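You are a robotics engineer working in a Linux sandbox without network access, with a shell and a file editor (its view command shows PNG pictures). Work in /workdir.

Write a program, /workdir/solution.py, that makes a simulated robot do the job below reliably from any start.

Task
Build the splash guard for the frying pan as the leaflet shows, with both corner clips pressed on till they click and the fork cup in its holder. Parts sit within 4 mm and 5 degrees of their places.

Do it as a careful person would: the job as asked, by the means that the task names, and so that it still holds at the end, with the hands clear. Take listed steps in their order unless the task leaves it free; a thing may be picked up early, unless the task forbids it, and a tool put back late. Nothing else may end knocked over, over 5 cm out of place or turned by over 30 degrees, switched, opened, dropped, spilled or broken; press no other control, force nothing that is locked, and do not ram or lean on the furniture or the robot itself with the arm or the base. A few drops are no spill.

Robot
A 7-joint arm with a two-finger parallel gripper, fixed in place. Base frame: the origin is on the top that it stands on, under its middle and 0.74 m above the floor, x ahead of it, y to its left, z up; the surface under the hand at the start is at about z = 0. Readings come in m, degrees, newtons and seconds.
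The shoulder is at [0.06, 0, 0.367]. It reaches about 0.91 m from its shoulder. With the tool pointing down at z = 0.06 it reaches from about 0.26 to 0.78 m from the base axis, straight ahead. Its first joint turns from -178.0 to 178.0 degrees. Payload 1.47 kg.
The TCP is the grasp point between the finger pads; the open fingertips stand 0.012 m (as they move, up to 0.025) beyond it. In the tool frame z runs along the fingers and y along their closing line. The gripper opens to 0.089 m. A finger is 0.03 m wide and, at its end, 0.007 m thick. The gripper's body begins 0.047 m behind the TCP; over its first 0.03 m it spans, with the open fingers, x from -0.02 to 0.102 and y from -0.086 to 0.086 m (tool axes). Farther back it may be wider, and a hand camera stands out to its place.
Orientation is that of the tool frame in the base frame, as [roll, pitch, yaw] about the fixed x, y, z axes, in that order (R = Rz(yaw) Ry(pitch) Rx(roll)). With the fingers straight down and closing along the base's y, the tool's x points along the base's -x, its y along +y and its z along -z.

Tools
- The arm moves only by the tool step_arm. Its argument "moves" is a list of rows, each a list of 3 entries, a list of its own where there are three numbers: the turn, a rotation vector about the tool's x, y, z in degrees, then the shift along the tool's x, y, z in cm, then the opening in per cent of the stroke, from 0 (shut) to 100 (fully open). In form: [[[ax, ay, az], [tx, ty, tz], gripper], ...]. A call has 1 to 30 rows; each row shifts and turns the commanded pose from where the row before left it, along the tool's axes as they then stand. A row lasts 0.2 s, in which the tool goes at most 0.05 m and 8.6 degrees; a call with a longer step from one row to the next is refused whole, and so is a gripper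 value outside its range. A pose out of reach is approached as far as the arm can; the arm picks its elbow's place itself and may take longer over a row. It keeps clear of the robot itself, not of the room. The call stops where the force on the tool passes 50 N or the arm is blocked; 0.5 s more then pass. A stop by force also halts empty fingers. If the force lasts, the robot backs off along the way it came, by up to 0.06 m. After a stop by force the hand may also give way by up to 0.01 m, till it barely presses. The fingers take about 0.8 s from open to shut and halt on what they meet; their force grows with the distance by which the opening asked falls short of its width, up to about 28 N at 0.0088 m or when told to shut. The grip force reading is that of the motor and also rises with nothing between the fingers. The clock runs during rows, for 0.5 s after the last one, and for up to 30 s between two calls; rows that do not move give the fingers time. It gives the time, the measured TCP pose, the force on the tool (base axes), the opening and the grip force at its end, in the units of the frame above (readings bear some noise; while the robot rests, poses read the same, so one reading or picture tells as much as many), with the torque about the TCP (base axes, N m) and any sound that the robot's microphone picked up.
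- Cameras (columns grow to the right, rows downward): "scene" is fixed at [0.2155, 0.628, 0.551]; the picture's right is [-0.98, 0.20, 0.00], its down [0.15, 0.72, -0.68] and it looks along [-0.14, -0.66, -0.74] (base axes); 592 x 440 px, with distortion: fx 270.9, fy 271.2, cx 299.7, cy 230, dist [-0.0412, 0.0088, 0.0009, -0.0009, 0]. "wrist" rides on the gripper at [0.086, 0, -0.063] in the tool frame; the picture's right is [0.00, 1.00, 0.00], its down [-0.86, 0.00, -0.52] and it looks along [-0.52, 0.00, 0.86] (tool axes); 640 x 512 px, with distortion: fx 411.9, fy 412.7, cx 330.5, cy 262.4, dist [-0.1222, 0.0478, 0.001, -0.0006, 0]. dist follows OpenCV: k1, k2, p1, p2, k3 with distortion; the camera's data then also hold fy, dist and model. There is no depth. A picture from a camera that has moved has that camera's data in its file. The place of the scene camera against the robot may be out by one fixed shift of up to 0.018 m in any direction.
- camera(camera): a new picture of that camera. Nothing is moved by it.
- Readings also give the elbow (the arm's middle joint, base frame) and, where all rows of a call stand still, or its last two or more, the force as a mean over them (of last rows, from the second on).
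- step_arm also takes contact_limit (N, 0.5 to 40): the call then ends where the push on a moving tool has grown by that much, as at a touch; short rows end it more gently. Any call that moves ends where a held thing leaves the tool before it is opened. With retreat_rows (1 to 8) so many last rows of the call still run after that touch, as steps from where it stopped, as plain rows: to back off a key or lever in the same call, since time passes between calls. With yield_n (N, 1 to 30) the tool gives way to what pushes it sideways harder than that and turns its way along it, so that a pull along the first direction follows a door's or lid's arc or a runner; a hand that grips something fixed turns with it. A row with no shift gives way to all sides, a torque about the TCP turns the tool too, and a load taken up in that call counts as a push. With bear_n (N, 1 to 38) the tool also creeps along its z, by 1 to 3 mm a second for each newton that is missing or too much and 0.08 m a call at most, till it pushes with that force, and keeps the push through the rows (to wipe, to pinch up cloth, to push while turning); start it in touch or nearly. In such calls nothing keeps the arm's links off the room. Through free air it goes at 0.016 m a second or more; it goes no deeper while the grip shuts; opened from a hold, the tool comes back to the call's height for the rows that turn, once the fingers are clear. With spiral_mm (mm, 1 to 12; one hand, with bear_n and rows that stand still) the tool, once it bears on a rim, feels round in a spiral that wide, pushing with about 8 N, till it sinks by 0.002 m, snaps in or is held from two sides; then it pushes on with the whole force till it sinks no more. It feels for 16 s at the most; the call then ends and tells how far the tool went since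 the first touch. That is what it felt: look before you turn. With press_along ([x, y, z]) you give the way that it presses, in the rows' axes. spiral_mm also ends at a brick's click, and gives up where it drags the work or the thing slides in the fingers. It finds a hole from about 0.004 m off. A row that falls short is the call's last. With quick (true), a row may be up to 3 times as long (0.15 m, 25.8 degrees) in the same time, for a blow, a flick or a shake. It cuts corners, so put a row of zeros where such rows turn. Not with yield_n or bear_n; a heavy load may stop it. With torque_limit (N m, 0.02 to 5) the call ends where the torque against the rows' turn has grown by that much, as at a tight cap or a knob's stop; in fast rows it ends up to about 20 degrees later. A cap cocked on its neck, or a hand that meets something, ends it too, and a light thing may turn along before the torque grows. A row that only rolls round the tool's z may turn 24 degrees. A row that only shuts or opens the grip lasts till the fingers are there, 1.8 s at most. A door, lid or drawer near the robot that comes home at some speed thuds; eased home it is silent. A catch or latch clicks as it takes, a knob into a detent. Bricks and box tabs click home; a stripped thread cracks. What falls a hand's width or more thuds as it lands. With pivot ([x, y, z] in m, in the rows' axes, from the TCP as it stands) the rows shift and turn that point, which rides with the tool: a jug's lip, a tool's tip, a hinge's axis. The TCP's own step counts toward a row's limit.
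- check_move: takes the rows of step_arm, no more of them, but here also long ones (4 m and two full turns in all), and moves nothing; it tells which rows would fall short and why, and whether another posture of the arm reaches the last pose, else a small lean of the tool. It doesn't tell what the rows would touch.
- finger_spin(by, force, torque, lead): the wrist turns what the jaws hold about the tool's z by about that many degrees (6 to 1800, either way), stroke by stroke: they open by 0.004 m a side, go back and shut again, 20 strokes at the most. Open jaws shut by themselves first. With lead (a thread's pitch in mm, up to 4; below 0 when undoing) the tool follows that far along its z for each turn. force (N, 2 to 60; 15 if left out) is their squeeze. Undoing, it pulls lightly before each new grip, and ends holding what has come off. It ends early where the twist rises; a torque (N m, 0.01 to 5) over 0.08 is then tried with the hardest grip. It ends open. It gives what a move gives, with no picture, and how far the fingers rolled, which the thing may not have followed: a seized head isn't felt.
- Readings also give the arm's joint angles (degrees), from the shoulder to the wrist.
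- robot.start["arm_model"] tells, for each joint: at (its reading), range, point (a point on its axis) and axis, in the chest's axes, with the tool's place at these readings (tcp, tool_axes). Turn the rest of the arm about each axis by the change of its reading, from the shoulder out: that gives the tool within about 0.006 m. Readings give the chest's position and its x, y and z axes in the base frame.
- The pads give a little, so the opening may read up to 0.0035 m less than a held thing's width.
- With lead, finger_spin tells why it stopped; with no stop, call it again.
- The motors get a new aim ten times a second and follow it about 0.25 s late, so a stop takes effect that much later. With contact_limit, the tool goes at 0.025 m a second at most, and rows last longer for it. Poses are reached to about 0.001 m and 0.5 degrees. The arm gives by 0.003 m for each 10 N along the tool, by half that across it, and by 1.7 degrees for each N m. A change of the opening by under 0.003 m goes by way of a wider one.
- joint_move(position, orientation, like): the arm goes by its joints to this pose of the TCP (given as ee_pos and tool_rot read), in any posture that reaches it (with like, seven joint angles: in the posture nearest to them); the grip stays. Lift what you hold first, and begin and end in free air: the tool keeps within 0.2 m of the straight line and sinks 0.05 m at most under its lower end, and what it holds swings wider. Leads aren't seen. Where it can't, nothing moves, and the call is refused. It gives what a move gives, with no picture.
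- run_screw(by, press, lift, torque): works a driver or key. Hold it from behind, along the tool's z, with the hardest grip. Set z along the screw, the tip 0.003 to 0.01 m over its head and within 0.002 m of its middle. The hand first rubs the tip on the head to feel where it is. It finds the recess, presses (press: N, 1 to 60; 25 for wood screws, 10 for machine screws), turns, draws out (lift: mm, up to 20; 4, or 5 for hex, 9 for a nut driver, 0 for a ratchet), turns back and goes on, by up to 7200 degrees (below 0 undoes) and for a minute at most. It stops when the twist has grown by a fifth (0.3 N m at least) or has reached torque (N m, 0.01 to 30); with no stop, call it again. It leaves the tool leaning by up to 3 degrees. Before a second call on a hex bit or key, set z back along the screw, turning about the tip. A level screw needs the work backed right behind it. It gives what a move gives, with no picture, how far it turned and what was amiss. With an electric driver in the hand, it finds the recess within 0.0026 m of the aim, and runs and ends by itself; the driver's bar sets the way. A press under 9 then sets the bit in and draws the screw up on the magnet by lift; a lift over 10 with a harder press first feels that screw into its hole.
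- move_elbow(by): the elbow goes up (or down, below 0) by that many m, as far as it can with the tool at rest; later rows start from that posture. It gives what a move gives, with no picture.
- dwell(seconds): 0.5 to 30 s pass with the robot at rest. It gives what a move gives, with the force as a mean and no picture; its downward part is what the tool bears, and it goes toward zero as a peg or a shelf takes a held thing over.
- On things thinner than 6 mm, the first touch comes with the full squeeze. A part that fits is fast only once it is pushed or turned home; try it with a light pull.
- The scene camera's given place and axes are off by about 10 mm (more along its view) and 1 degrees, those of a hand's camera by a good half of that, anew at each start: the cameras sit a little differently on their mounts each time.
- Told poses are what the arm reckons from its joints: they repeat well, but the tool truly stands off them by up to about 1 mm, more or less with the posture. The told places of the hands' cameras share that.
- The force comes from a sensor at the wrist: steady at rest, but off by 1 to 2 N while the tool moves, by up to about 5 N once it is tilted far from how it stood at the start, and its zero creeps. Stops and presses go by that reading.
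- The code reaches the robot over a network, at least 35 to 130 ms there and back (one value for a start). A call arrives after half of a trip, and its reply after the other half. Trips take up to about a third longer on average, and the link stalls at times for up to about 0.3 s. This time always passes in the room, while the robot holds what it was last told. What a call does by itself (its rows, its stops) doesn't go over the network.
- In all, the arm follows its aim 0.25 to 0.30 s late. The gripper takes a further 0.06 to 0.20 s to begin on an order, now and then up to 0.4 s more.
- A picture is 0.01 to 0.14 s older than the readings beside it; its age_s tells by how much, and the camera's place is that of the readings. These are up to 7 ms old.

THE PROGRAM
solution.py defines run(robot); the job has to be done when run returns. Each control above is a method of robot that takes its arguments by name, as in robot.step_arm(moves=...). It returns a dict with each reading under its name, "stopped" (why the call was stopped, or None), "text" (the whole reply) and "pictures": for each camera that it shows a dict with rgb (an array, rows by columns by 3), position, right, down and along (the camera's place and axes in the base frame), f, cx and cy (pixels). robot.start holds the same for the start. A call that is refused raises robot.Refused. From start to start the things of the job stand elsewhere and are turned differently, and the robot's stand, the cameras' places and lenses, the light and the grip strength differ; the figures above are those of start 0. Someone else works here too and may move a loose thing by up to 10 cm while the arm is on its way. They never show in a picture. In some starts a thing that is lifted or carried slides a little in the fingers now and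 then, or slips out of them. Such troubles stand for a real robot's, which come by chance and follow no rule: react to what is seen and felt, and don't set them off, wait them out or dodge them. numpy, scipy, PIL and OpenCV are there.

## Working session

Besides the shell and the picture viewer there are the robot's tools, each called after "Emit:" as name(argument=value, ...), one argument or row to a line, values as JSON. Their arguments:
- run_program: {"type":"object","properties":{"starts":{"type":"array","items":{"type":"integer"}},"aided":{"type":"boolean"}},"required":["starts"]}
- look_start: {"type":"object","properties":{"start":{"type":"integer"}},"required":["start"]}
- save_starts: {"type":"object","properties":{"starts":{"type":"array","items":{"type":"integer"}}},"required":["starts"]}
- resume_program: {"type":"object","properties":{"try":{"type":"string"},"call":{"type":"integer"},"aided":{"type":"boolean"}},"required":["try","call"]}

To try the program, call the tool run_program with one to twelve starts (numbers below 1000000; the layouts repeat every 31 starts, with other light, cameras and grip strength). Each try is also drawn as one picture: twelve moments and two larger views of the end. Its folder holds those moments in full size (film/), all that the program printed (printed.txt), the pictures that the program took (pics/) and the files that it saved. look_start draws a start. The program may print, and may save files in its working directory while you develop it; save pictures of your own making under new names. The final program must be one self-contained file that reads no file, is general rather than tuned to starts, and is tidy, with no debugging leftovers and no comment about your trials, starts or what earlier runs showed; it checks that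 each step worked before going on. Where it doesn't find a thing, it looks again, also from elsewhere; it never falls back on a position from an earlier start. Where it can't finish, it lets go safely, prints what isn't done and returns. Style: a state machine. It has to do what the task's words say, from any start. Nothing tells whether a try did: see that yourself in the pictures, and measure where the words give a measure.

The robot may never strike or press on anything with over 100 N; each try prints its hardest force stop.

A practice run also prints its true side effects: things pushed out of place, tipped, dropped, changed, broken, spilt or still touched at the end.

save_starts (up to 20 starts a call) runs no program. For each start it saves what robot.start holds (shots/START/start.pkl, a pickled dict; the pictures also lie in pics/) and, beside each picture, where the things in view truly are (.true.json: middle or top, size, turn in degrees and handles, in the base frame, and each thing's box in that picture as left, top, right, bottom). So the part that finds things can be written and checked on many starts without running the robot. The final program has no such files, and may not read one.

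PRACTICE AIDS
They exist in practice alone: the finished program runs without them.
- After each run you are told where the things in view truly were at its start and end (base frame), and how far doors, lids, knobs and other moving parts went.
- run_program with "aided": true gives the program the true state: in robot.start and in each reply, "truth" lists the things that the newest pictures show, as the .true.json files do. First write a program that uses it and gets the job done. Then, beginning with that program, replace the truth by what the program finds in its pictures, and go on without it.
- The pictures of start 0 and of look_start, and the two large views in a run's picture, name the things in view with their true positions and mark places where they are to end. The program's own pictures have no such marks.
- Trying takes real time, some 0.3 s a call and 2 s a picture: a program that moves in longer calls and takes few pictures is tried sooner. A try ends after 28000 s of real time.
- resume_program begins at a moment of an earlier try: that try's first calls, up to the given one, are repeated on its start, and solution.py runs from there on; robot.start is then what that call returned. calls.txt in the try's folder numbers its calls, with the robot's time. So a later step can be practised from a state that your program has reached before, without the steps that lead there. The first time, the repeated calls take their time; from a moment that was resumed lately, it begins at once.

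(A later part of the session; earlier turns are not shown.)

```bash
cd /workdir && cat src/c_vision.py
```

```text
# -------------------------------------------------------------------------------- vision

AREA = np.array([[-0.12, -0.42], [0.66, 0.93]])     # the part of the counter that is searched
CELL = 0.003
RED = 0.55              # the log of red over green from which a pixel may be a clip's


def tip_reach(width):
    """How far the fingertips stand beyond the TCP at this opening."""
    return 0.0247 - 0.0127 * (max(width - 0.012, 0) / 0.0767) ** 2.3


class View:
    """One wrist picture, with the tool's pose and the camera's mount on the tool."""

    def __init__(self, picture, tool, mount, width):
        self.tool, self.eye = tool, tool * mount
        self.focal = np.array([picture["f"], picture["fy"]])
        self.centre = np.array([picture["cx"], picture["cy"]])
        self.dist = np.array(picture["dist"], float)
        self.colour = np.log(cv2.GaussianBlur(picture["rgb"].astype(np.float32), (0, 0), 0.7) + 15)
        self.grey = self.colour.mean(2)
        self.red = self.colour[..., 0] - self.colour[..., 1]
        self.slopes = np.dstack([cv2.Sobel(layer, -1, *order) / 8
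                                 for layer in (self.grey, 0.5 * self.red)
                                 for order in ((1, 0), (0, 1))])
        self.faint = max(0.012, 2.5 * float(np.median(np.abs(self.slopes[..., :2]))))
        self.open = self._clear_of_fingers(width)
        self.maps = {}

    def _clear_of_fingers(self, width):
        mask = np.zeros(self.grey.shape, np.uint8)
        mask[4:-4, 4:-4] = 1
        y, tip = width / 2, tip_reach(width)
        for side in (-1, 1):
            for piece in (box((-0.016, 0.018), (y - 0.001, y + 0.013), (-0.03, tip + 0.001)),
                          box((-0.016, 0.020), (y - 0.005, y + 0.030), (-0.045, tip - 0.037))):
                pixels = self.project(self.tool(piece * [1, side, 1]))
                cv2.fillConvexPoly(mask, cv2.convexHull(pixels.astype(np.int32)), 0)
        return mask

    def project(self, points):
        q = self.eye.local(points)
        xy = q[..., :2] / np.maximum(q[..., 2:], 1e-3)
        x, y = xy[..., 0], xy[..., 1]
        r2 = np.minimum(x * x + y * y, 3.0)
        k1, k2, p1, p2, k3 = self.dist
        gain = 1 + r2 * (k1 + r2 * (k2 + r2 * k3))
        bent = np.stack([x * gain + 2 * p1 * x * y + p2 * (r2 + 2 * x * x),
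                         y * gain + p1 * (r2 + 2 * y * y) + 2 * p2 * x * y], -1)
        return np.clip(bent * self.focal + self.centre, -2000, 2000)

    def shows(self, point):
        return self.sample(self.open, self.project(point[None]))[0, 0] > 0

    def rays(self, pixels):
        """The directions in which these pixels look."""
        xy = cv2.undistortPoints(((pixels - self.centre) / self.focal).reshape(-1, 2),
                                 np.eye(3), self.dist).reshape(pixels.shape)
        return np.insert(xy, 2, 1, axis=-1) @ self.eye.R.T

    def point_at(self, pixel, z):
        """Where the ray through a pixel meets the plane at height z."""
        ray = self.rays(pixel)
        return self.eye.p + ray * (z - self.eye.p[2]) / min(ray[2], -1e-3)

    @staticmethod
    def sample(layer, pixels):
        pixels = pixels.astype(np.float32).reshape(-1, pixels.shape[-2], 2)
        return cv2.remap(layer, pixels, None, cv2.INTER_LINEAR)

    def from_above(self, layer, z, cell):
        """A layer of the picture laid on the plane at height z, and where that is seen."""
        x, y = (np.arange(low + CELL / 2, high, CELL) for low, high in AREA.T)
        pixels = self.project(np.stack(np.meshgrid(x, y, [z], indexing="ij"), -1)[:, :, 0])
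        scale = round(CELL / cell)
        pixels = cv2.resize(pixels.astype(np.float32), None, fx=scale, fy=scale)
        return self.sample(layer, pixels), self.sample(self.open, pixels)

    def edge_map(self, z):
        """Edges on the plane at height z as complex numbers of twice their direction."""
        if z not in self.maps:
            grey, seen = self.from_above(self.grey, z, CELL / 3)
            slope = (cv2.Sobel(grey, -1, 0, 1) + 1j * cv2.Sobel(grey, -1, 1, 0)) / 8
            field = -slope ** 2 / (np.abs(slope) ** 2 + (2 * self.faint) ** 2) * seen
            layers = cv2.GaussianBlur(np.dstack([field.real, field.imag, seen]), (0, 0), 2.5)
            self.maps[z] = layers[1::3, 1::3].astype(np.float32)
        return self.maps[z]

    @cached_property
    def straight_edges(self):
        """The picture's long straight edges, each as the rays through its two ends."""
        shades = cv2.normalize(self.grey, None, 0, 255, cv2.NORM_MINMAX, cv2.CV_8U)
        ends = cv2.createLineSegmentDetector().detect(shades)[0].reshape(-1, 2, 2)
        return self.rays(ends[(length(ends[:, 1] - ends[:, 0]) > 50)
                              & (self.sample(self.open, ends.mean(1))[0] > 0)])

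    def outline(self, shape, pose, others=()):
        """The shape's edge points that this picture shows: in its frame, as pixels, normals."""
        eye = pose.local(self.eye.p)
        points, directions = shape.edges(eye)
        pixels = self.project(pose(points))
        along = self.project(pose(points + 1e-3 * directions)) - pixels
        scale = self.focal[0] * 1e-3 / length(points - eye)
        keep = (self.sample(self.open, pixels)[0] > 0) & (length(along) > 0.3 * scale)
        keep[keep] = ~shape.hides(points[keep], eye)
        for other, place in others:
            keep[keep] = ~other.hides(place.local(pose(points[keep])), place.local(self.eye.p))
        normals = along[keep, ::-1] * [-1, 1] / length(along[keep])[:, None]
        return points[keep], pixels[keep], normals

    def nearest_edges(self, pixels, normals, radius):
        """For each pixel: how far along its normal a like-turned edge lies, and if any does."""
        steps = np.arange(-radius - 0.5, radius + 0.6, 0.5)
        n, t = normals[:, None], normals[:, None, ::-1] * [-1, 1]
        slopes = sum(self.sample(self.slopes, pixels[:, None] + steps[:, None] * n + k * t)
                     for k in (-1.5, 0, 1.5)).reshape(len(pixels), len(steps), 2, 2) / 3
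        across, along = (np.abs((slopes * d[:, :, None]).sum(-1)).max(-1) for d in (n, t))
        before, here, after = across[:, :-2], across[:, 1:-1], across[:, 2:]
        peak = (here >= before) & (here > after) & (here > self.faint + 1.5 * along[:, 1:-1])
        merit = peak * np.sqrt(np.minimum(here, 0.2)) * np.exp(-1.4 * (steps[1:-1] / radius) ** 2)
        best = np.arange(len(pixels)), merit.argmax(1)
        bend = np.minimum(before[best] - 2 * here[best] + after[best], -1e-9)
        shift = np.clip(0.25 * (before[best] - after[best]) / bend, -0.5, 0.5)
        return steps[1:-1][best[1]] + shift, peak[best]

    def matches(self, shape, pose, radius, others=()):
        """Edge points of the shape with the pixel and normal of the edge found for each."""
        points, pixels, normals = self.outline(shape, pose, others)
        if len(points) < 8:
            return points[:0], pixels[:0], normals[:0], 0
        offset, found = self.nearest_edges(pixels, normals, radius)
        pixels = pixels + offset[:, None] * normals
        return points[found], pixels[found], normals[found], len(points)


def gleams(cup, view):
    """Whether the picture shows the bright stripe that runs along a steel tube at this pose."""
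    line = box((CUP_RADIUS,), (0,), np.linspace(-0.03, 0.03, 7))
    turns = bearing(cup.local(view.eye.p)) + np.degrees(np.arcsin(np.linspace(-0.9, 0.9, 19)))
    shades = view.sample(view.grey, view.project(cup([line @ turn(z=z).T for z in turns])))
    across = np.median(shades, 1)
    top = across.argmax()
    ridge = across[top] - max(across[:top + 1].min(), across[top:].min())
    return view.shows(cup.p) and ridge > 0.1 + 2 * np.abs(shades.T - across).mean()


def support(shape, pose, views, others=(), radius=1.5):
    """The share of the shape's visible edges that the pictures bear out.  A lying cup mirrors
    the counter and has a faint outline, so its gleam counts as well."""
    found, shown = np.sum([(len(match[0]), match[3]) for match in
                           (view.matches(shape, pose, radius, others) for view in views)], axis=0)
    share = found / max(shown, 25)
    if shape is CUP and lies(pose):
        share += 0.15 if any(gleams(pose, view) for view in views) else -0.15
    return share


def covered(shape, pose, views, others=(), radius=1.5):
    """The share of all the shape's edges, seen or hidden, that some picture bears out."""
    found = np.vstack([view.matches(shape, pose, radius, others)[0] for view in views])
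    return len(np.unique(found, axis=0)) / len(shape.points)


def overlap(clip, view):
    """How well the silhouette of a clip at this pose covers the red patch that is there."""
    silhouette = np.zeros_like(view.open)
    for piece in CLIP.pieces:
        corners = np.int32(16 * view.project(clip(piece)))
        cv2.fillConvexPoly(silhouette, cv2.convexHull(corners), 1, shift=4)
    x, y, width, height = cv2.boundingRect(silhouette)
    near = np.s_[max(y - height // 3, 0):y + 4 * height // 3,
                 max(x - width // 3, 0):x + 4 * width // 3]
    red, silhouette = view.red[near] > RED, silhouette[near] > 0
    return (red & silhouette).sum() / max((red | silhouette).sum(), 1)


def merit(shape, pose, views, others=(), radius=1.5):
    """What rival fits are ranked by: their support, and for a clip its silhouette too."""
    bonus = 3 * np.mean([overlap(pose, view) for view in views]) if shape is CLIP else 0
    return support(shape, pose, views, others, radius) + bonus


def robust_step(misses, count, scale, offset, spread):
    """One Gauss-Newton step on pixel misses, with the prior offset ~ N(0, spread)."""
    miss = misses(np.zeros(count))
    slope = np.stack([misses(0.01 * unit * spread) - miss for unit in np.eye(count)], 1) / 0.01
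    step = np.zeros(count)
    for _ in range(5):
        weight = 0.15 / (1 + ((miss + slope @ step) / scale) ** 2)
        step = -np.linalg.solve(slope.T @ (slope * weight[:, None]) + np.eye(count),
                                slope.T @ (weight * miss) + offset / spread)
    return step * spread


def nudged(pose, change):
    return Pose(pose.p + change[:3], turn(*change[3:]) @ pose.R)


FLAT = np.array([0.02, 0.02, 1e-6, 1e-3, 1e-3, 10])     # how far a fit may move: m, degrees
FREE = np.array([0.02, 0.02, 0.005, 8, 8, 10])
STANDING = np.array([0.01, 0.003, 0.001, 2, 0.3, 1])


def fit(shape, guess, views, spread, others=(), radii=(8, 5, 3, 2), axes=np.eye(3)):
    """The pose near guess at which the shape lies on the pictures' edges.  spread tells how
    far it may shift along and turn about each of the axes."""
    both = np.kron(np.eye(2), axes)
    offset = np.zeros(6)
    for radius in radii:
        found = [view.matches(shape, nudged(guess, both @ offset), radius, others)[:3]
                 for view in views]

        def misses(step):
            pose = nudged(guess, both @ (offset + step))
            return np.concatenate([((view.project(pose(points)) - pixels) * normals).sum(1)
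                                   for view, (points, pixels, normals) in zip(views, found)])

        offset = offset + robust_step(misses, 6, radius / 3, offset, np.asarray(spread))
    return nudged(guess, both @ offset)


def best_fit(shape, guesses, views, spread, others=(), allowed=None, **options):
    """The best of the fits that begin at the guesses, with its support."""
    poses = [fit(shape, guess, views, spread, others, **options) for guess in guesses]
    best = max(filter(allowed, poses), key=lambda pose: merit(shape, pose, views, others),
               default=None)
    return best, support(shape, best, views, others) if best else 0.0


def calibrate(foot, mount, views):
    """The foot's pose and the camera's mount, refined to agree with pictures from all round."""
    spread = np.array([0.02, 0.02, 1e-4, 1e-3, 1e-3, 5] + [0.005] * 3 + [0.6] * 3)
    offset = np.zeros(12)

    def apply(change):
        refined = nudged(mount, change[6:])
        for view in views:
            view.eye = view.tool * refined
        return nudged(foot, change[:6]), refined

    for radius in (16, 14, 12, 10, 8, 6, 4, 3, 2, 2):
        pose = apply(offset)[0]
        found = [view.matches(FOOT, pose, radius)[:3] for view in views]

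        def misses(step):
            pose = apply(offset + step)[0]
            return np.concatenate([((view.project(pose(points)) - pixels) * normals).sum(1)
                                   for view, (points, pixels, normals) in zip(views, found)])

        offset += robust_step(misses, 12, radius / 3, offset, spread)
    for view in views:
        view.maps.clear()
    return apply(offset)


def high_edges(view, other):
    """The ends of the fairly level edges at about a panel's height that both pictures may show."""
    rays, (left, right) = view.straight_edges, other.straight_edges.transpose(1, 0, 2)
    normals = np.cross(left, right)
    depths = normals @ (other.eye.p - view.eye.p) / (rays @ normals.T)
    ends = view.eye.p + rays[:, None] * depths.transpose(0, 2, 1)[..., None]
    way, middle = ends[:, :, 1] - ends[:, :, 0], ends.mean(2) - other.eye.p
    ends = ends[((np.cross(left, middle) * np.cross(middle, right)).sum(-1) > 0)
                & (np.abs(ends[..., 2] - 0.135) < 0.07).all(-1)
                & (length(way) > 0.07) & (np.abs(way[..., 2]) < 0.3 * length(way))]
    return ends[np.unique(np.round(ends / 0.01), return_index=True, axis=0)[1]]


def level_edges(shape, heights, where=lambda points: True):
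    """The shape's level edges at these heights, as a template for sweep."""
    flat = (np.abs(shape.directions[:, 2]) < 0.1) & where(shape.points)
    chosen = [flat & (np.abs(shape.points[:, 2] - z) < 0.001) for z in heights]
    return [(z, shape.points[pick], shape.directions[pick]) for z, pick in zip(heights, chosen)]


def sweep(template, views, yaws, count, within=None):
    """The likeliest (x, y, yaw) of a template of level edges anywhere on the counter."""
    middle = np.vstack([points for _, points, _ in template]).mean(0) * [1, 1, 0]
    half = int(max(length((points - middle)[:, :2]).max() for _, points, _ in template) / CELL) + 2
    maps = [sum(view.edge_map(z) for view in views) for z, _, _ in template]
    maps = [layers[..., :2] / (layers[..., 2:] + 0.5) for layers in maps]
    best, best_yaw = (np.zeros(maps[0].shape[:2], np.float32) for _ in range(2))
    for yaw in yaws:
        R, score = turn(z=yaw), 0
        for (_, points, directions), field in zip(template, maps):
            i, j = (np.round((points - middle) @ R.T / CELL).astype(int) + half).T[:2]
            twice = 2 * np.radians(bearing((directions @ R.T).T))
            for part, values in enumerate((np.cos(twice), np.sin(twice))):
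                kernel = np.zeros((2 * half + 1,) * 2, np.float32)
                np.add.at(kernel, (i, j), values)
                score = score + cv2.filter2D(field[..., part], -1, kernel,
                                             borderType=cv2.BORDER_CONSTANT)
        best_yaw[score > best] = yaw
        best = np.maximum(best, score)
    peaks = np.argwhere((best == cv2.dilate(best, np.ones((5, 5)))) & (best > 0))
    places = []
    for i, j in peaks[np.argsort(-best[tuple(peaks.T)])]:
        place = level(*(AREA[0] + CELL * np.array([i + 0.5, j + 0.5])), 0, best_yaw[i, j])
        if within is None or within(place.p):
            places.append(place * Pose(-middle))
        if len(places) == count:
            break
    return places
```

```bash
cd /workdir && cat src/d_find.py
```

```text
# ------------------------------------------------------------------------ finding things
# Each finder takes pictures and the things known so far, and gives a new Thing or None.

SURE = 0.62             # the support at which a fit is believed
LYING = turn(y=90)


def fallen(shape, pose):
    """Whether this is a panel that leans more than a slot would let it."""
    return shape in PANELS and pose.tilt > 6


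def believed(shape, pose, share, least=SURE):
    return Thing(shape, pose) if share >= least else None


def plausible(shape, views, known, pose):
    """Whether the thing would be in sight, and stand clear of the known things."""
    shown, bare = (sum(len(view.outline(shape, pose, others)[0]) for view in views)
                   for others in (known, ()))
    return shown > 0.35 * max(bare, len(shape.points)) and all(
        min(other.distance(place.local(pose(shape.points))).min(),
            shape.distance(pose.local(place(other.points))).min()) > -0.006
        for other, place in known)


def find_foot(views, known):
    guesses = sweep(level_edges(FOOT, (0.0155, RING_TOP, JAW_TOP)), views, range(0, 360, 3), 4)
    return believed(FOOT, *best_fit(FOOT, guesses, views, [0.02, 0.02, 0.005, 0.6, 0.6, 10], known))


def find_board(shape, views, known):
    """Of the fits that are believed, the one that the most edges bear out."""
    guesses = sweep(level_edges(shape, (BOARD_TOP,)), views, range(0, 180, 3), 6)
    poses = [fit(shape, guess, views, FLAT, known) for guess in guesses]
    boards = [Thing(shape, pose) for pose in poses if plausible(shape, views, known, pose)
              and support(shape, pose, views, known) >= 0.55]
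    return max(boards, default=None, key=lambda board: sum(
        len(view.matches(*board, 1.5, known)[0]) for view in views))


def find_leaflet(views, known):
    guesses = sweep(level_edges(LEAFLET, (0.0,), lambda points: points[:, 0] > -0.001), views,
                    range(-45, 46, 2), 8, lambda p: p[0] < 0.25 and p[1] > 0.25)
    return believed(LEAFLET, *best_fit(LEAFLET, guesses, views, FLAT, known), 0.4)


def ground(point, known):
    """The height of what a thing at this point rests on: a board or the counter."""
    return max([BOARD_TOP for shape, pose in known if shape in (RACK, MAT)
                and shape.distance(pose.local([[*point[:2], 0.004]]))[0] < 0], default=0.0)


def resting(shape, R, point, known):
    """The shape turned by R, resting at point."""
    return Pose(point, R).at_height(ground(point, known) - (shape.corners @ R[2]).min())


def settled(thing, views, known):
    """The thing fitted flat on its support, unless the pictures show that it leans."""
    shape, pose = thing
    axes = np.vstack([pose.R.T, -pose.R.T])
    top = axes[axes[:, 2].argmax()]
    R = turn(*np.degrees(np.cross(top, UP))) @ pose.R
    flat = fit(shape, resting(shape, R, pose.p, known), views, FLAT, known, (5, 3, 2))
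    better = support(shape, pose, views, known) - support(shape, flat, views, known)
    return thing if better > 0.15 else Thing(shape, flat)


def likeliest(shape, guesses, views, known, count):
    """The count guesses whose edges lie nearest to edges of the pictures."""
    return sorted(guesses, key=lambda pose: -merit(shape, pose, views, known, 2.5))[:count]


def find_panel(views, known):
    """The clearest panel that stands in a slot of the rack and is not yet known."""
    best = None, 0.0, None
    for rack in (pose for shape, pose in known if shape is RACK):
        views = sorted(views, key=lambda view: length(view.eye.p - rack.p))[:3]
        for y in (-RACK_PITCH, 0, RACK_PITCH):
            slot = rack * Pose([0, y, BOARD_TOP])
            ends = slot(box((-0.13, 0.13), (0,), (PANEL_HEIGHT / 2,)))
            taken = any(shape in PANELS and abs(slot.local(pose.p)[1]) < 0.02
                        and length(slot.p - pose.p) < 0.15 for shape, pose in known)
            if taken or not all(any(view.shows(end) for view in views) for end in ends):
                continue
            for shape, yaws in ((WIDE, (0,)), (WING, (0, 180))):
                guesses = [slot * Pose([x, 0, 0], turn(x=lean)) * level(0, 0, PANEL_HEIGHT / 2, yaw)
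                           for x in np.arange(-0.03, 0.031, 0.006) for lean in (-2, 0, 2)
                           for yaw in yaws]
                guesses = likeliest(shape, guesses, views, known, 3)
                fitted = best_fit(shape, guesses, views, STANDING, known, axes=rack.R)
                best = max(best, (*fitted, shape), key=lambda option: option[1])
    return believed(best[2], *best[:2], 0.5)


def hung_from(shape, start, end):
    """The poses in which a panel stands on something, with a piece of its top edge from
    start to end."""
    along = shape.corners[shape.corners[:, 2] > 0.07, 0]
    R = turn(z=bearing(end - start)) @ turn(y=angle_between(end - start, UP) - 90)
    poses = (Pose(corner, R @ turn(x=lean)) * Pose([-x, 0, -PANEL_HEIGHT / 2])
             for corner, x in ((start, along.min()), (end, along.max()))
             for lean in range(-60, 61, 5) if length(end - start) < np.ptp(along) + 0.01)
    return [pose for pose in poses if -0.008 < pose(shape.corners)[:, 2].min() < 0.02]


def find_fallen(shape, views, known):
    """A panel that has come down outside the slots and leans on something."""
    guesses = [(covered(shape, pose, pair, radius=3), pose)
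               for pair in itertools.permutations(views, 2) for ends in high_edges(*pair)
               if all(other.distance(place.local(ends)).max() > 0.006 for other, place in known)
               for pose in hung_from(shape, *ends) + hung_from(shape, *ends[::-1])]
    poses = [fit(shape, pose, views, FREE, known)
             for _, pose in sorted(guesses, key=lambda guess: -guess[0])[:12]]
    best = max((pose for pose in poses if support(shape, pose, views, known) > 0.75),
               key=lambda pose: covered(shape, pose, views, known), default=None)
    return best and believed(shape, best, covered(shape, best, views, known), 0.5)


def red_spots(view, known):
    """Where whole red patches of about a clip's size lie, other than on the known things."""
    _, _, stats, centres = cv2.connectedComponentsWithStats(np.uint8(view.red > RED))
    for (x, y, width, height, area), pixel in zip(stats[1:], centres[1:]):
        if area < 50 or view.open[y:y + height, x:x + width].mean() < 0.95:
            continue
        point = view.point_at(pixel, 0.016)
        point = view.point_at(pixel, 0.016 + ground(point, known))
        size = area / (CLIP_WIDTH * view.focal[0] / view.eye.local(point)[2]) ** 2
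        if (0.4 < size < 2.6 and ((AREA[0] < point[:2]) & (point[:2] < AREA[1])).all()
                and not any(shape.hides(pose.local([point]), pose.local(view.eye.p))[0]
                            for shape, pose in known if shape in (CLIP, LEAFLET))):
            yield point


def find_clip(views, known):
    for view in reversed(views):
        for point in red_spots(view, known):
            showing = [other for other in views if any(
                length(spot - point) < 0.015 for spot in red_spots(other, known))]
            guesses = []
            for R, period in ((np.eye(3), 90), (LYING, 360), (turn(y=180), 90)):
                poses = [fit(CLIP, resting(CLIP, turn(z=yaw) @ R, point, known), [view], FLAT,
                             known, (6, 3)) for yaw in range(0, period, 15)]
                guesses += likeliest(CLIP, poses, showing, known, period // 180 + 2)
            spread = FREE if len(showing) > 1 else FLAT
            pose, share = best_fit(CLIP, guesses, showing, spread, known, radii=(4, 3, 2))
            if share >= 0.58 and support(CLIP, pose, views, known) >= 0.45:
                return settled(Thing(CLIP, pose), showing, known)
    return None


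def mouth_first(cup, views, others):
    """The cup, turned so that its z points out of the open end: the one whose inside is
    uneven and darker than its rim.  The closed end is one even mirror."""
    def hollowness(end):
        rim = end(circle(CUP_RADIUS, CUP_HEIGHT / 2, 8)[0])
        scores = []
        for view in views:
            hidden = any(shape.hides(pose.local(rim), pose.local(view.eye.p)).any()
                         for shape, pose in others)
            aslant = angle_between(view.eye.p - rim.mean(0), end.R[:, 2])
            if aslant < 73 and not hidden and all(map(view.shows, rim)):
                pose = fit(CUP, end, [view], FLAT / 4, others, (5, 3, 2))
                rings = [pose(circle(radius, CUP_HEIGHT / 2, 24)[0])
                         for radius in (0.0222, 0.017, 0.014, 0.01, 0.005)]
                shades = view.sample(view.grey, view.project(np.array(rings)))
                darkest, dark, light = np.percentile(shades[1:], (10, 25, 90))
                scores.append(np.median(shades[0]) - dark + (light - darkest) / 2)
        return np.mean(scores) if scores else 0.8 if lies(end) else 0.3

    return cup and Thing(CUP, max(cup.pose, cup.pose * Pose(R=turn(x=180)), key=hollowness))


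def find_cup(views, known):
    """The cup, standing, lying or leaning on something."""
    def vacant(point):
        return length((point - SHOULDER)[:2]) < 0.85 and all(
            shape.distance(pose.local([[*point[:2], 0.02]]))[0] > 0.015
            for shape, pose in [*known, STAND] if shape not in (RACK, MAT))

    def guesses():
        rims = sweep([(0.089, *circle(CUP_RADIUS - 0.0015, 0))], views, [0], 4, vacant)
        yield [resting(CUP, np.eye(3), rim.p, known) for rim in rims]
        sides = Shape([box((-0.0425, 0.0425), (-0.02, 0.02), (0, 0.03))], 0.004)
        places = sweep(level_edges(sides, (0.03,)), views, range(0, 180, 8), 6, vacant)
        yield [resting(CUP, place.R @ LYING, place.p, known) for place in places]
        leaning = [resting(CUP, place.R @ turn(y=90 + lean), place([along, 0, 0]), known)
                   for place in places for lean in (-45, -30, -15, 15, 30, 45)
                   for along in (-0.016, -0.008, 0, 0.008, 0.016)]
        yield likeliest(CUP, leaning, views, known, 10)

    def allowed(pose):
        agreeing = [view for view in views if len(view.outline(CUP, pose, known)[0]) > 45
                    and support(CUP, pose, [view], known) > 0.45]
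        return len(agreeing) >= 2 and plausible(CUP, agreeing, known, pose)

    best = None, 0.0
    for poses in guesses():
        best = max(best, best_fit(CUP, poses, views, FREE, known, allowed), key=lambda fit: fit[1])
        if best[1] >= 0.8:
            break
    cup = believed(CUP, *best)
    return cup and mouth_first(settled(cup, views, known), views, known)


# What is looked for, how many of it there are, and the ways to find it.
ROSTER = {FOOT: (1, [find_foot]), LEAFLET: (1, [find_leaflet]),
          RACK: (1, [partial(find_board, RACK)]), MAT: (1, [partial(find_board, MAT)]),
          WIDE: (1, [find_panel, partial(find_fallen, WIDE)]),
          WING: (2, [find_panel, partial(find_fallen, WING)]),
          CUP: (1, [find_cup]), CLIP: (2, [find_clip])}


def gone(thing, view, others):
    """Whether the picture shows that the thing is no longer where it was."""
    shape, pose = thing
    others = [*others, STAND, COLUMN]
    shown = len(view.outline(shape, pose, others)[0])
    if shown < max(0.7 * len(view.outline(shape, pose)[0]), 50) or not view.shows(pose.p):
        return False
    millimetre = max(0.001 * view.focal[0] / length(view.eye.p - pose.p), 1.0)      # in pixels
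    fitted = fit(shape, pose, [view], FLAT / 4, others, np.array([7, 4, 2.5, 1.5]) * millimetre)
    return max(support(shape, pose, [view], others, 2.5),
               support(shape, fitted, [view], others, 1 + millimetre / 2)) < 0.4


def face_on(panel, view, others):
    """The panel fitted to a picture of its face, which tells where it stands along its slot."""
    shape, pose = panel
    guesses = [pose * Pose([x, y, 0])
               for x in np.arange(-0.012, 0.013, 0.004) for y in (0, -0.003, 0.003)]
    guesses = likeliest(shape, guesses, [view], others, 4)
    spread = STANDING * [1, 1, 0.3, 1, 1, 1]
    return believed(shape, *best_fit(shape, guesses, [view], spread, others, axes=pose.R), 0.55)


def from_over(thing, view, others):
    """The loose part fitted to a close picture from over it; None if it is not there."""
    shape, pose = thing
    if shape in PANELS:
        guesses = [pose * Pose([0, y, 0]) for y in (0, -0.002, 0.002)]
        spread, radii = [1e-5, 0.002, 1e-5, 0.3, 1e-3, 0.5], (8, 5, 3, 2)
        return believed(shape, *best_fit(shape, guesses, [view], spread, others, radii=radii,
                                         axes=pose.R), 0.5)
    guesses = [pose.shifted([x, y, 0]) for x, y in
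               ((0, 0), (0.004, 0), (-0.004, 0), (0, 0.004), (0, -0.004))]
    leans = 5 < pose.tilt % 90 < 85
    spread = FLAT + ([0, 0, 0.003, 1, 1, 0] if leans else [0, 0, 0.001, 0, 0, 0])
    fitted = best_fit(shape, guesses, [view], spread, others, radii=(12, 6, 3, 2))
    return believed(shape, *fitted, 0.5)


def in_hand(held, view):
    """The held part as the picture shows it to lie in the fingers, in the tool frame."""
    shape, tool = held.shape, view.tool
    guesses = [(tool * held.pose).shifted(way * slide)
               for way in (-UP, tool.R[:, 2]) for slide in (0, 0.003, 0.006, 0.009)]
    (slid, share), (turned, turned_share) = (
        best_fit(shape, guesses, [view], [0.004, 0.001, 0.006, 0.3, pitch, 0.3],
                 radii=(10, 5, 3, 2), axes=tool.R) for pitch in (0.3, 8))
    if turned_share > share + 0.12:
        slid, share = turned, turned_share
    return Thing(shape, tool.inverse() * slid) if share > 0.5 else held


def slid_between(views):
    """Whether a held panel's top edge, in front of the fingers, differs in two pictures."""
    grid = box(np.linspace(0.024, 0.034, 15), np.linspace(-0.006, 0.006, 61), (-0.02,))
    shades = [view.sample(view.grey, view.project(view.tool(grid))).ravel() for view in views]
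    return np.corrcoef(shades)[0, 1] < 0.8


def near_place(shape, place, views, others):
    """The part where it stands at or on its place, seated or not; None if it is not there."""
    if shape in PANELS:
        half = shape.corners[:, 0].max()
        offsets = [Pose([x, 0, half * np.radians(abs(tilt))], turn(y=tilt))
                   for tilt in (-9, -6, -3, 3, 6, 9) for x in (-0.008, 0, 0.008)]
        spread = STANDING * [1, 1, 3, 1, 6, 1]
    else:
        offsets = [Pose([0, 0, z]) for z in (0.008, 0.014, 0.022)]
        spread = FREE * [0.2, 0.2, 1, 0.3, 0.3, 0.3]
    home = best_fit(shape, [place * Pose([0, y, 0]) for y in (0, -0.002, 0.002)], views,
                    [0.002, 0.002, 0.001, 0.5, 0.3, 0.5], others, axes=place.R)
    guesses = likeliest(shape, [place * offset for offset in offsets], views, others, 3)
    astray = best_fit(shape, guesses, views, spread, others, axes=place.R)
    part = believed(shape, *astray, max(home[1] + 0.15, 0.68)) or believed(shape, *home, 0.55)
    return mouth_first(part, views, others) if shape is CUP else part
```

```bash
cd /workdir && cat src/e_arm.py src/f_plan.py
```

```text
# ------------------------------------------------------------------------------- the arm

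STROKE = 0.089
DAMPING = 1e-4 * np.eye(6)
WALLS = -0.22, -0.32    # how far back and how far to the right the links may go at least
WAY_ROOM = 0.015        # kept from everything on the way between two postures


class Setback(Exception):
    """A step did not go as it should."""
    weight = 1


class DeadEnd(Setback):
    """All that could be tried has been; more of the same is not likely to help."""
    weight = 3


class Mishap(Setback):
    """A part has slipped or been moved: the way in which it was tried is not at fault."""


def finger_balls(width):
    """The fingers as balls (x, y, z, radius) in the tool frame."""
    y, tip = width / 2, tip_reach(width)
    return np.array([[x, side * (y + out), tip - back, radius] for side in (-1, 1)
                     for out, back, radius, across in (
                         (0.0035, 0.004, 0.003, (-0.012, -0.004, 0.004, 0.012)),
                         (0.005, 0.018, 0.007, (-0.009, 0.009)),
                         (0.008, 0.034, 0.010, (-0.008, 0.008)))
                     for x in across])


def hand_balls(width):
    """The knuckles, the gripper's body, the camera and the box behind as balls, likewise."""
    y = width / 2
    pairs = [(0, y + 0.012, -0.028, 0.018), (0, y + 0.021, -0.055, 0.021),
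             (0, y / 2 + 0.035, -0.08, 0.022), (0, 0.025, -0.125, 0.04),
             (-0.049, 0.012, -0.089, 0.016)]
    singles = [(0, 0, -0.072, 0.026), (0, 0, -0.17, 0.045), (0.086, 0, -0.066, 0.026),
               (0.06, 0, -0.1, 0.02), (-0.042, 0, -0.115, 0.028)]
    return np.array([(x, side * out, z, radius) for x, out, z, radius in pairs for side in (-1, 1)]
                    + singles)


def gripper_balls(width, give=0.0):
    """Both together, with less to spare round the fingers, and by give less round the hand."""
    return np.vstack([hand_balls(width) - [0, 0, 0, give], finger_balls(width) - [0, 0, 0, 0.003]])


def placed(pose, balls):
    return np.c_[pose(balls[:, :3]), balls[:, 3]]


def clearance(balls, obstacles):
    """The least distance of the balls from the obstacles."""
    return min((shape.distance(pose.local(balls[:, :3])) - balls[:, 3]).min()
               for shape, pose in obstacles)


class Chain:
    """The arm's joints: where they put the tool and the links, and which reach a pose."""

    def __init__(self, start):
        model = start["arm_model"]
        chest = Pose(start["chest position"], np.array(start["chest axes"]).T)
        self.zero = np.array(model["at"])
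        self.low, self.high = np.array(model["range"]).T + [[4], [-4]]
        self.low[3], self.high[3] = 28, self.high[3] + 2
        self.points = chest(model["point"])
        self.axes = np.array(model["axis"]) @ chest.R.T
        self.axes /= length(self.axes)[:, None]
        self.tool = chest * Pose(model["tcp"], np.array(model["tool_axes"]).T)
        self.walls = np.array(WALLS)

    def forward(self, joints):
        """The tool's pose, and a point and the direction of each joint's axis."""
        moved, points, axes = Pose(), [], []
        for point, axis, change in zip(self.points, self.axes, joints - self.zero):
            points.append(moved(point))
            axes.append(moved.R @ axis)
            R = turn(*(axis * change))
            moved = moved * Pose(point - R @ point, R)
        return moved * self.tool, np.array(points), np.array(axes)

    def solve(self, goal, seed):
        """Joints near seed that reach goal, the third one moved least; None if there are none."""
        joints = np.clip(seed, self.low, self.high)
        for _ in range(25):
            tool, points, axes = self.forward(joints)
            miss = np.r_[goal.p - tool.p, 0.3 * cv2.Rodrigues(goal.R @ tool.R.T)[0].ravel()]
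            if length(miss) < 3e-4:
                return joints
            J = np.hstack([np.cross(axes, tool.p - points), 0.3 * axes]).T
            ease = np.array([1, 1, 0.2, 1, 1, 1, 1])
            for _ in range(2):      # the second time without the joints that are at a stop
                step = np.degrees(J * ease).T @ np.linalg.solve(J * ease @ J.T + DAMPING, miss)
                ease *= np.where(step > 0, joints < self.high, joints > self.low)
            joints = np.clip(joints + step / max(1.0, np.abs(step).max() / 20), self.low, self.high)
        return None

    def postures(self, goal):
        """Elbow-up joints that reach goal, the plainest first."""
        wrist = goal([0, 0, -0.247]) - SHOULDER
        if length(wrist) < 0.77:
            azimuth = bearing(wrist)
            roll = wrap(270 + azimuth - bearing(goal.R[:, 1]))
            for swivel in (0, -25, 25, -55, 55):
                joints = self.solve(goal, [azimuth - swivel, 15, swivel, 110, 0, 55, roll])
                if joints is not None:
                    yield joints

    def room(self, joints, width, obstacles, load=None):
        """How far the arm, its hand and a Thing held in it stay from everything."""
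        tool, points, axes = self.forward(joints)
        upper = np.c_[np.linspace(points[1], points[3], 4)[1:], np.full(3, 0.065)]
        fore = np.vstack([np.linspace(points[4] - 0.34 * axes[4], points[4], 7),
                          points[6] - 0.08 * axes[6]])
        balls = [np.c_[fore, np.full(8, 0.06)], placed(tool, gripper_balls(width))]
        if load:
            balls.append(placed(tool * load.pose, load.shape.balls))
        balls = np.vstack(balls)
        both = np.vstack([upper, balls])
        return min(clearance(both, FIXTURES + obstacles), clearance(balls[7:], [COLUMN]),
                   (both[:, :2] - both[:, 3:] - self.walls).min())

    def passable(self, start, end, room):
        """Whether the tool stays up, near its straight line and clear between two postures.
        From a start that is not clear, the room must not shrink till there is enough."""
        tools = [self.forward(joints)[0] for joints in np.linspace(start, end, 15)]
        places = np.array([tool.p for tool in tools])
        sinks = min(places[[0, -1], 2]) - places[:, 2].min()
        strays = length(places - np.linspace(places[0], places[-1], 15)).max()
        if sinks > 0.02 or strays > 0.13:
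            return False
        corners = [tool(box((-0.1, 0.1), (0,), (-0.25, 0))) for tool in tools]
        way = 14 * length(np.diff(corners, axis=0)).max() + 1e-6
        most, done = room(start), 0.0
        least = max(min(WAY_ROOM, most - 0.002, room(end) - 0.002), -0.006)
        while done < 1:
            gap = room(start + done * (end - start))
            if gap < min(least, most - 0.002):
                return False
            most, done = max(most, gap), done + max(gap - least / 2, 0.005) / way
        return True

    def route(self, start, end, room, depth=3):
        """Postures that lead from start to end, each passable from the last; or None."""
        if self.passable(start, end, room):
            return [end]
        first, tool, last = (self.forward(at)[0] for at in (start, (start + end) / 2, end))
        out = (tool.p - SHOULDER) * [1, 1, 0]
        reach, height = np.clip(length(out), 0.33, 0.68), max(first.p[2], last.p[2])
        for reach, lift in ((reach, 0), (reach, 0.05), (0.56, 0.05)) if depth else ():
            goal = Pose(SHOULDER + out * reach / length(out), tool.R).at_height(height + lift)
            middle = self.solve(goal, (start + end) / 2)
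            if middle is not None and room(middle) > WAY_ROOM:
                there = self.route(start, middle, room, depth - 1)
                onward = there and self.route(middle, end, room, depth - 1)
                if onward:
                    return there + onward
        return None


class Arm:
    """The robot's controls, in terms of poses in the base frame."""

    def __init__(self, robot):
        self.robot, self.chain = robot, Chain(robot.start)
        self.reading = robot.start
        self.aim, self.opening = self.tool, STROKE
        self.bumps = []         # where the tool was, and was going, when it hit something
        camera = robot.start["pictures"]["wrist"]
        axes = Rotation.from_matrix(np.c_[camera["right"], camera["down"], camera["along"]])
        self.mount = self.tool.inverse() * Pose(camera["position"], axes.as_matrix())

    @property
    def tool(self):
        axes = Rotation.from_euler("xyz", self.reading["tool_rot"], degrees=True).as_matrix()
        return Pose(self.reading["ee_pos"], axes)

    @property
    def joints(self):
        return np.array(self.reading["joint angles"])

    @property
    def width(self):
        return self.reading["gripper_width"]

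    def rows(self, goal, speed):
        """The rows of a straight move from the present aim to goal."""
        way, spin = goal.p - self.aim.p, turn_of(self.aim.R.T @ goal.R)
        count = int(max(length(way) / (0.2 * speed), length(spin) / 5)) + 1
        return [[list(spin / count), list(100 * way / count @ self.aim.R @ turn(*spin * i / count)),
                 100 * self.opening / STROKE] for i in range(count)]

    def still(self, count):
        return [[[0, 0, 0], [0, 0, 0], 100 * self.opening / STROKE]] * count

    def run_rows(self, rows, **options):
        """Runs the rows; tells why they were stopped, if they were."""
        for first in range(0, len(rows), 30):
            self.reading = self.robot.step_arm(moves=rows[first:first + 30], **options)
            if self.reading["stopped"]:
                return self.reading["stopped"]
        return None

    def line(self, goal, speed=0.12, **options):
        """Moves straight to goal; tells why it was stopped, if it was."""
        stopped = self.run_rows(self.rows(goal, speed) + self.still(1), **options)
        if stopped:
            way, spin = goal.p - self.aim.p, turn_of(self.aim.R.T @ goal.R)
            done = np.clip((self.tool.p - self.aim.p) @ way / max(way @ way, 1e-9), 0, 1)
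            goal = Pose(self.aim.p + done * way, self.aim.R @ turn(*spin * done))
        self.aim = goal
        return stopped

    def move(self, goal, speed=0.12):
        """Moves straight to goal through free air."""
        if self.line(goal, speed) or length(self.tool.p - goal.p) > 0.005:
            raise Setback(f"a move fell short ({self.reading['stopped']})")

    def set_opening(self, opening):
        self.opening = min(opening, STROKE)
        self.run_rows(self.still(2))

    def swing(self, joints, halvings=1):
        """Goes by the joints to a posture, in halves if the robot will not do it in one;
        tells whether it got there."""
        goal = self.chain.forward(joints)[0]
        angles = Rotation.from_matrix(goal.R).as_euler("xyz", degrees=True)
        try:
            self.reading = self.robot.joint_move(
                position=list(goal.p), orientation=list(angles), like=list(joints))
        except self.robot.Refused:
            return halvings > 0 and all(self.swing(part, halvings - 1)
                                        for part in ((self.joints + joints) / 2, joints))
        stopped = self.reading["stopped"]
        self.aim = self.tool if stopped else goal
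        if stopped and "left the tool" in stopped:
            raise Mishap(stopped)
        if stopped:
            self.bumps += [self.tool.p, goal.p]
            raise Setback(stopped)
        return True

    def travel(self, postures, obstacles, load=None):
        """Goes to the first of the postures to which there is a free way."""
        room = partial(self.chain.room, width=self.width, obstacles=obstacles, load=load)
        for joints in postures:
            route = self.chain.route(self.joints, joints, room)
            if route and all(map(self.swing, route)):
                return
        raise Setback("there is no free way for the arm")

    def rest(self, seconds):
        self.reading = self.robot.dwell(seconds=seconds)

    def view(self):
        """A wrist picture, taken at rest."""
        self.rest(0.5)
        picture = self.robot.camera(camera="wrist")["pictures"]["wrist"]
        return View(picture, self.tool, self.mount, self.width)

    def look(self, target, distance, heading, obstacles, low=False):
        """A picture of target from about this distance and heading; from above, or from low."""
        pitches, least = ((-20, -10, -30, 0), 0.15) if low else ((10, 0, 25, -15, 45), 0.24)
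        axes = (pointing_down(heading + aside, pitch)
                for aside in (0, 25, -25, 50, -50, 90, -90, 180) for pitch in pitches)
        goals = (Pose(target - R @ self.mount([0, 0, distance]), R) for R in axes)
        postures = (joints for goal in goals if goal.p[2] > least
                    and all(length(goal.p - bump) > 0.08 for bump in self.bumps)
                    for joints in self.chain.postures(goal)
                    if self.chain.room(joints, self.width, obstacles) > 0.02)
        self.travel(itertools.islice(postures, 12), obstacles)
        return self.view()


# ------------------------------------------------------------------------------ planning

# How a part is handled: its width, how much wider the fingers open round it, the height on its
# axis at which it is held and how far inside the fingertips, the hand's pitches, the turns about
# its axis under which it looks the same, and how far over the grip the hand stops to look.
Handling = namedtuple("Handling", "width slack hold inset pitches turns hover")
ANY_PITCH = sorted(range(-180, 180, 15), key=abs)
HANDLING = {WIDE: Handling(0.003, 0.015, 0.055, 0.0245, (0, 15, 30), (0, 180), 0.13),
            WING: Handling(0.003, 0.015, 0.055, 0.0245, (0, 15, 30), (0,), 0.13),
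            CLIP: Handling(0.030, 0.020, 0.0035, 0.0, ANY_PITCH, range(0, 360, 90), 0.085),
            CUP: Handling(0.0475, 0.020, 0.018, 0.008, ANY_PITCH, range(0, 360, 15), 0.085)}
CARRY_HEIGHT = 0.22     # of a carried part's lowest point: over the finished guard
STEEPEST = 62           # the hand's greatest lean
LEAST_ROOM = 0.002
GIVES = 0.0, 0.005      # how much of the margin round the hand is given up: as a rule, and at need

Step = namedtuple("Step", "name shape place")
STEPS = [Step("the wide panel", WIDE, level(0, 0, 0.091, 90)),
         Step("the wing by the holder", WING, level(0.0965, ARM_Y, 0.091, 0)),
         Step("the other wing", WING, level(0.0965, -ARM_Y, 0.091, 0)),
         Step("the clip by the holder", CLIP, level(0, ARM_Y, 0.164, 0)),
         Step("the other clip", CLIP, level(0, -ARM_Y, 0.164, 0)),
         Step("the fork cup", CUP, level(*RING[:2], 0.0525, 0))]

# A stop is a part's pose with the tool's pose and the joints straight over it.  A transfer
# takes a part from one stop to another, with grip as the tool's pose in the part's frame.
Stop = namedtuple("Stop", "pose top joints cost")
Transfer = namedtuple("Transfer", "thing grip pick place cost")


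def alike(shape, pose):
    """The poses in which the part looks the same."""
    if shape is CUP and lies(pose):
        pose = pose * Pose(R=turn(z=bearing(pose.R[2])))
    return [pose * Pose(R=turn(z=angle)) for angle in HANDLING[shape].turns]


def fits_round(shape, grip):
    """Whether the part goes between the fingers and stays clear of the rest of the hand."""
    how = HANDLING[shape]
    return span(shape, grip) + how.slack < STROKE and clearance(
        placed(grip, hand_balls(how.width)[2:]), [Thing(shape, Pose())]) > 0


@lru_cache(maxsize=None)
def grips(shape, pitch, aside, higher):
    """The tool's poses in the part's frame for this pitch of the hand and shift of the hold."""
    how = HANDLING[shape]
    hold = how.hold if abs(pitch) <= 90 else -how.hold
    options = (Pose([aside, 0, hold + higher], pointing_down(heading, pitch))
               * Pose([0, 0, how.inset - tip_reach(how.width)])
               for heading in ((0, 180) if shape is WING else (0,)))
    return [grip for grip in options if fits_round(shape, grip)]


def way_out(shape, pose):
    """How the fingers must draw off a part before they can rise: along a fallen panel."""
    return pose.R[:, 2] * (0.05 if fallen(shape, pose) else 0)


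def cheapest(options):
    return min(filter(None, options), key=lambda option: option.cost, default=None)


def span(shape, grip):
    """How wide the part is between the fingers of this grip."""
    return np.ptp(shape.corners @ grip.R[:, 1])


class Planner:
    """Chooses how one part is gripped, so that it can be both taken and put down."""

    def __init__(self, arm, obstacles, failed, give=0.0):
        self.chain, self.joints, self.give = arm.chain, arm.joints, give
        self.obstacles, self.failed, self.stops = obstacles, failed, {}

    def stop(self, shape, pose, grip):
        """The hand's way straight down to a part at pose; None if it is not free."""
        tool, width = pose * grip, span(shape, grip) + HANDLING[shape].slack
        lean = angle_between(tool.R[:, 2], -UP)
        if lean > STEEPEST or abs(tool.R[2, 1]) > 0.3 and shape not in PANELS:
            return None
        top = tool.shifted(UP * max(CARRY_HEIGHT - pose(shape.corners)[:, 2].min(), 0.05))
        balls = gripper_balls(width, self.give)
        swept = [placed(tool.at_height(z), balls) for z in np.arange(tool.p[2], top.p[2], 0.01)]
        swept += [placed(tool.shifted(share * way_out(shape, pose)), balls) for share in (0.5, 1)]
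        hand_room = min(clearance(np.vstack(swept), FIXTURES + self.obstacles), 0.02)
        tried = sum(length(top.p - other.p) < 0.02 and length(turn_of(top.R.T @ other.R)) < 10
                    for other in self.failed)
        for joints in self.chain.postures(tool) if hand_room >= LEAST_ROOM else ():
            room, wrist = hand_room, joints[4]
            for z in np.linspace(tool.p[2], top.p[2], 4):
                joints = self.chain.solve(tool.at_height(z), joints)
                if joints is None or abs(joints[4] - wrist) > 70:
                    break
                room = min(room, self.chain.room(joints, width, self.obstacles) + self.give)
            else:
                if room >= LEAST_ROOM:
                    strain = abs(joints[2]) / 2 + max(abs(joints[6]) - 155, 0)
                    cost = lean + strain + 1500 * (0.02 - room) + 60 * tried
                    return Stop(pose, top, joints, cost)
        return None

    def stops_at(self, shape, pose, grip):
        key = tuple(np.r_[pose.p, pose.R.ravel(), grip.p, grip.R.ravel()].round(4))
        if key not in self.stops:
            options = (self.stop(shape, same, grip) for same in alike(shape, pose))
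            self.stops[key] = [stop for stop in options if stop]
        return self.stops[key]

    def transfer(self, thing, grip, pick, put):
        swing = np.abs(np.diff([self.joints, pick.joints, put.joints], axis=0)).max(1)
        return Transfer(thing, grip, pick, put, pick.cost + put.cost + swing @ [0.02, 0.08])

    def easiest(self, transfers, best=None):
        """Of the transfers that cost less than best, the cheapest with a free way; or best."""
        better = [transfer for transfer in transfers if not best or transfer.cost < best.cost]
        for transfer in sorted(better, key=lambda option: option.cost)[:4]:
            (shape, _), grip, pick, put, _ = transfer
            room = partial(self.chain.room, width=span(shape, grip), obstacles=self.obstacles,
                           load=Thing(shape, grip.inverse()))
            if self.chain.route(pick.joints, put.joints, room):
                return transfer
        return best

    def direct(self, thing, place, aside=0.0, higher=0.0):
        """The easiest transfer of the thing to place, if there is one."""
        shape, best = thing.shape, None
        for pitch in HANDLING[shape].pitches:
            if best and best.cost < 2 * abs(pitch) - thing.pose.tilt - place.tilt:
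                break
            best = self.easiest((self.transfer(thing, grip, pick, put)
                                 for grip in grips(shape, pitch, aside, higher)
                                 for pick in self.stops_at(shape, thing.pose, grip)
                                 for put in self.stops_at(shape, place, grip)), best)
        return best

    def off_centre(self, thing, place):
        """A transfer of a panel by another part of its top edge, as near its middle as will do."""
        options = (self.direct(thing, place, share * thing.shape.corners[:, 0].max(), higher)
                   for share in (0, -0.25, 0.25, -0.5, 0.5, -0.75, 0.75) for higher in (0, 0.016))
        return next(filter(None, options), None)

    def free_spots(self, near):
        """Level places among the other things, in easy reach and with room round them."""
        sides = [pose.p[1] for shape, pose in self.obstacles if shape in (FOOT, RACK, MAT)]
        points = box(np.arange(0.22, 0.45, 0.02), np.arange(min(sides), max(sides) + 0.2, 0.02),
                     [0.03])
        rooms = np.min([shape.distance(pose.local(points)) for shape, pose in
                        FIXTURES[1:] + self.obstacles if shape is not MAT], 0)
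        order = np.argsort(0.5 * np.abs(length((points - SHOULDER)[:, :2]) - 0.55)
                           + 0.1 * length(points - near) - np.minimum(rooms, 0.17))
        spots, rim = [], circle(0.044, 0, 12)[0]
        for point in points[order][rooms[order] > 0.06]:
            if (len(spots) < 8 and all(length(point - spot) > 0.07 for spot in spots)
                    and len({ground(edge, self.obstacles) for edge in point + rim}) == 1):
                spots.append(point)
        return spots

    def aslant(self, thing):
        """The easiest grip and stop for the thing as it lies, from whatever side."""
        shape, pose = thing
        options = []
        for heading, pitch in itertools.product(range(0, 360, 15), (0, 15, -15, 30, 45)):
            grip = (Pose(R=pose.R.T @ pointing_down(pose.yaw + heading, pitch))
                    * Pose([0, 0, 0.003 - tip_reach(HANDLING[shape].width)]))
            pick = fits_round(shape, grip) and self.stop(shape, pose, grip)
            if pick:
                options.append((pick.cost + 2000 * span(shape, grip), grip, pick))
        return min(options, key=lambda option: option[0], default=(None,) * 3)[1:]

    def detour(self, thing, place):
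        """A transfer to a free spot from which the thing can go on to place: stood up if it
        can be, else laid down, else just taken out as it lies."""
        shape, goals = thing.shape, [place]
        grip, pick = self.aslant(thing)
        spots = self.free_spots(thing.pose.p) if pick else []
        for R, yaws in ((np.eye(3), (0, 30, 60)), (LYING, range(0, 360, 30)),
                        (thing.pose.R, range(0, 360, 30))):
            onward = list(goals)
            for spot in spots:
                poses = [resting(shape, turn(z=yaw) @ R, spot, self.obstacles) for yaw in yaws]
                poses = [pose for pose in poses
                         if any(self.direct(Thing(shape, pose), goal) for goal in onward)]
                best = cheapest(self.direct(thing, pose) for pose in poses)
                if not best and R is thing.pose.R:
                    puts = filter(None, (self.stop(shape, pose, grip) for pose in poses))
                    best = self.easiest(self.transfer(thing, grip, pick, put) for put in puts)
                if best:
                    return best
                goals += poses
        return None
```

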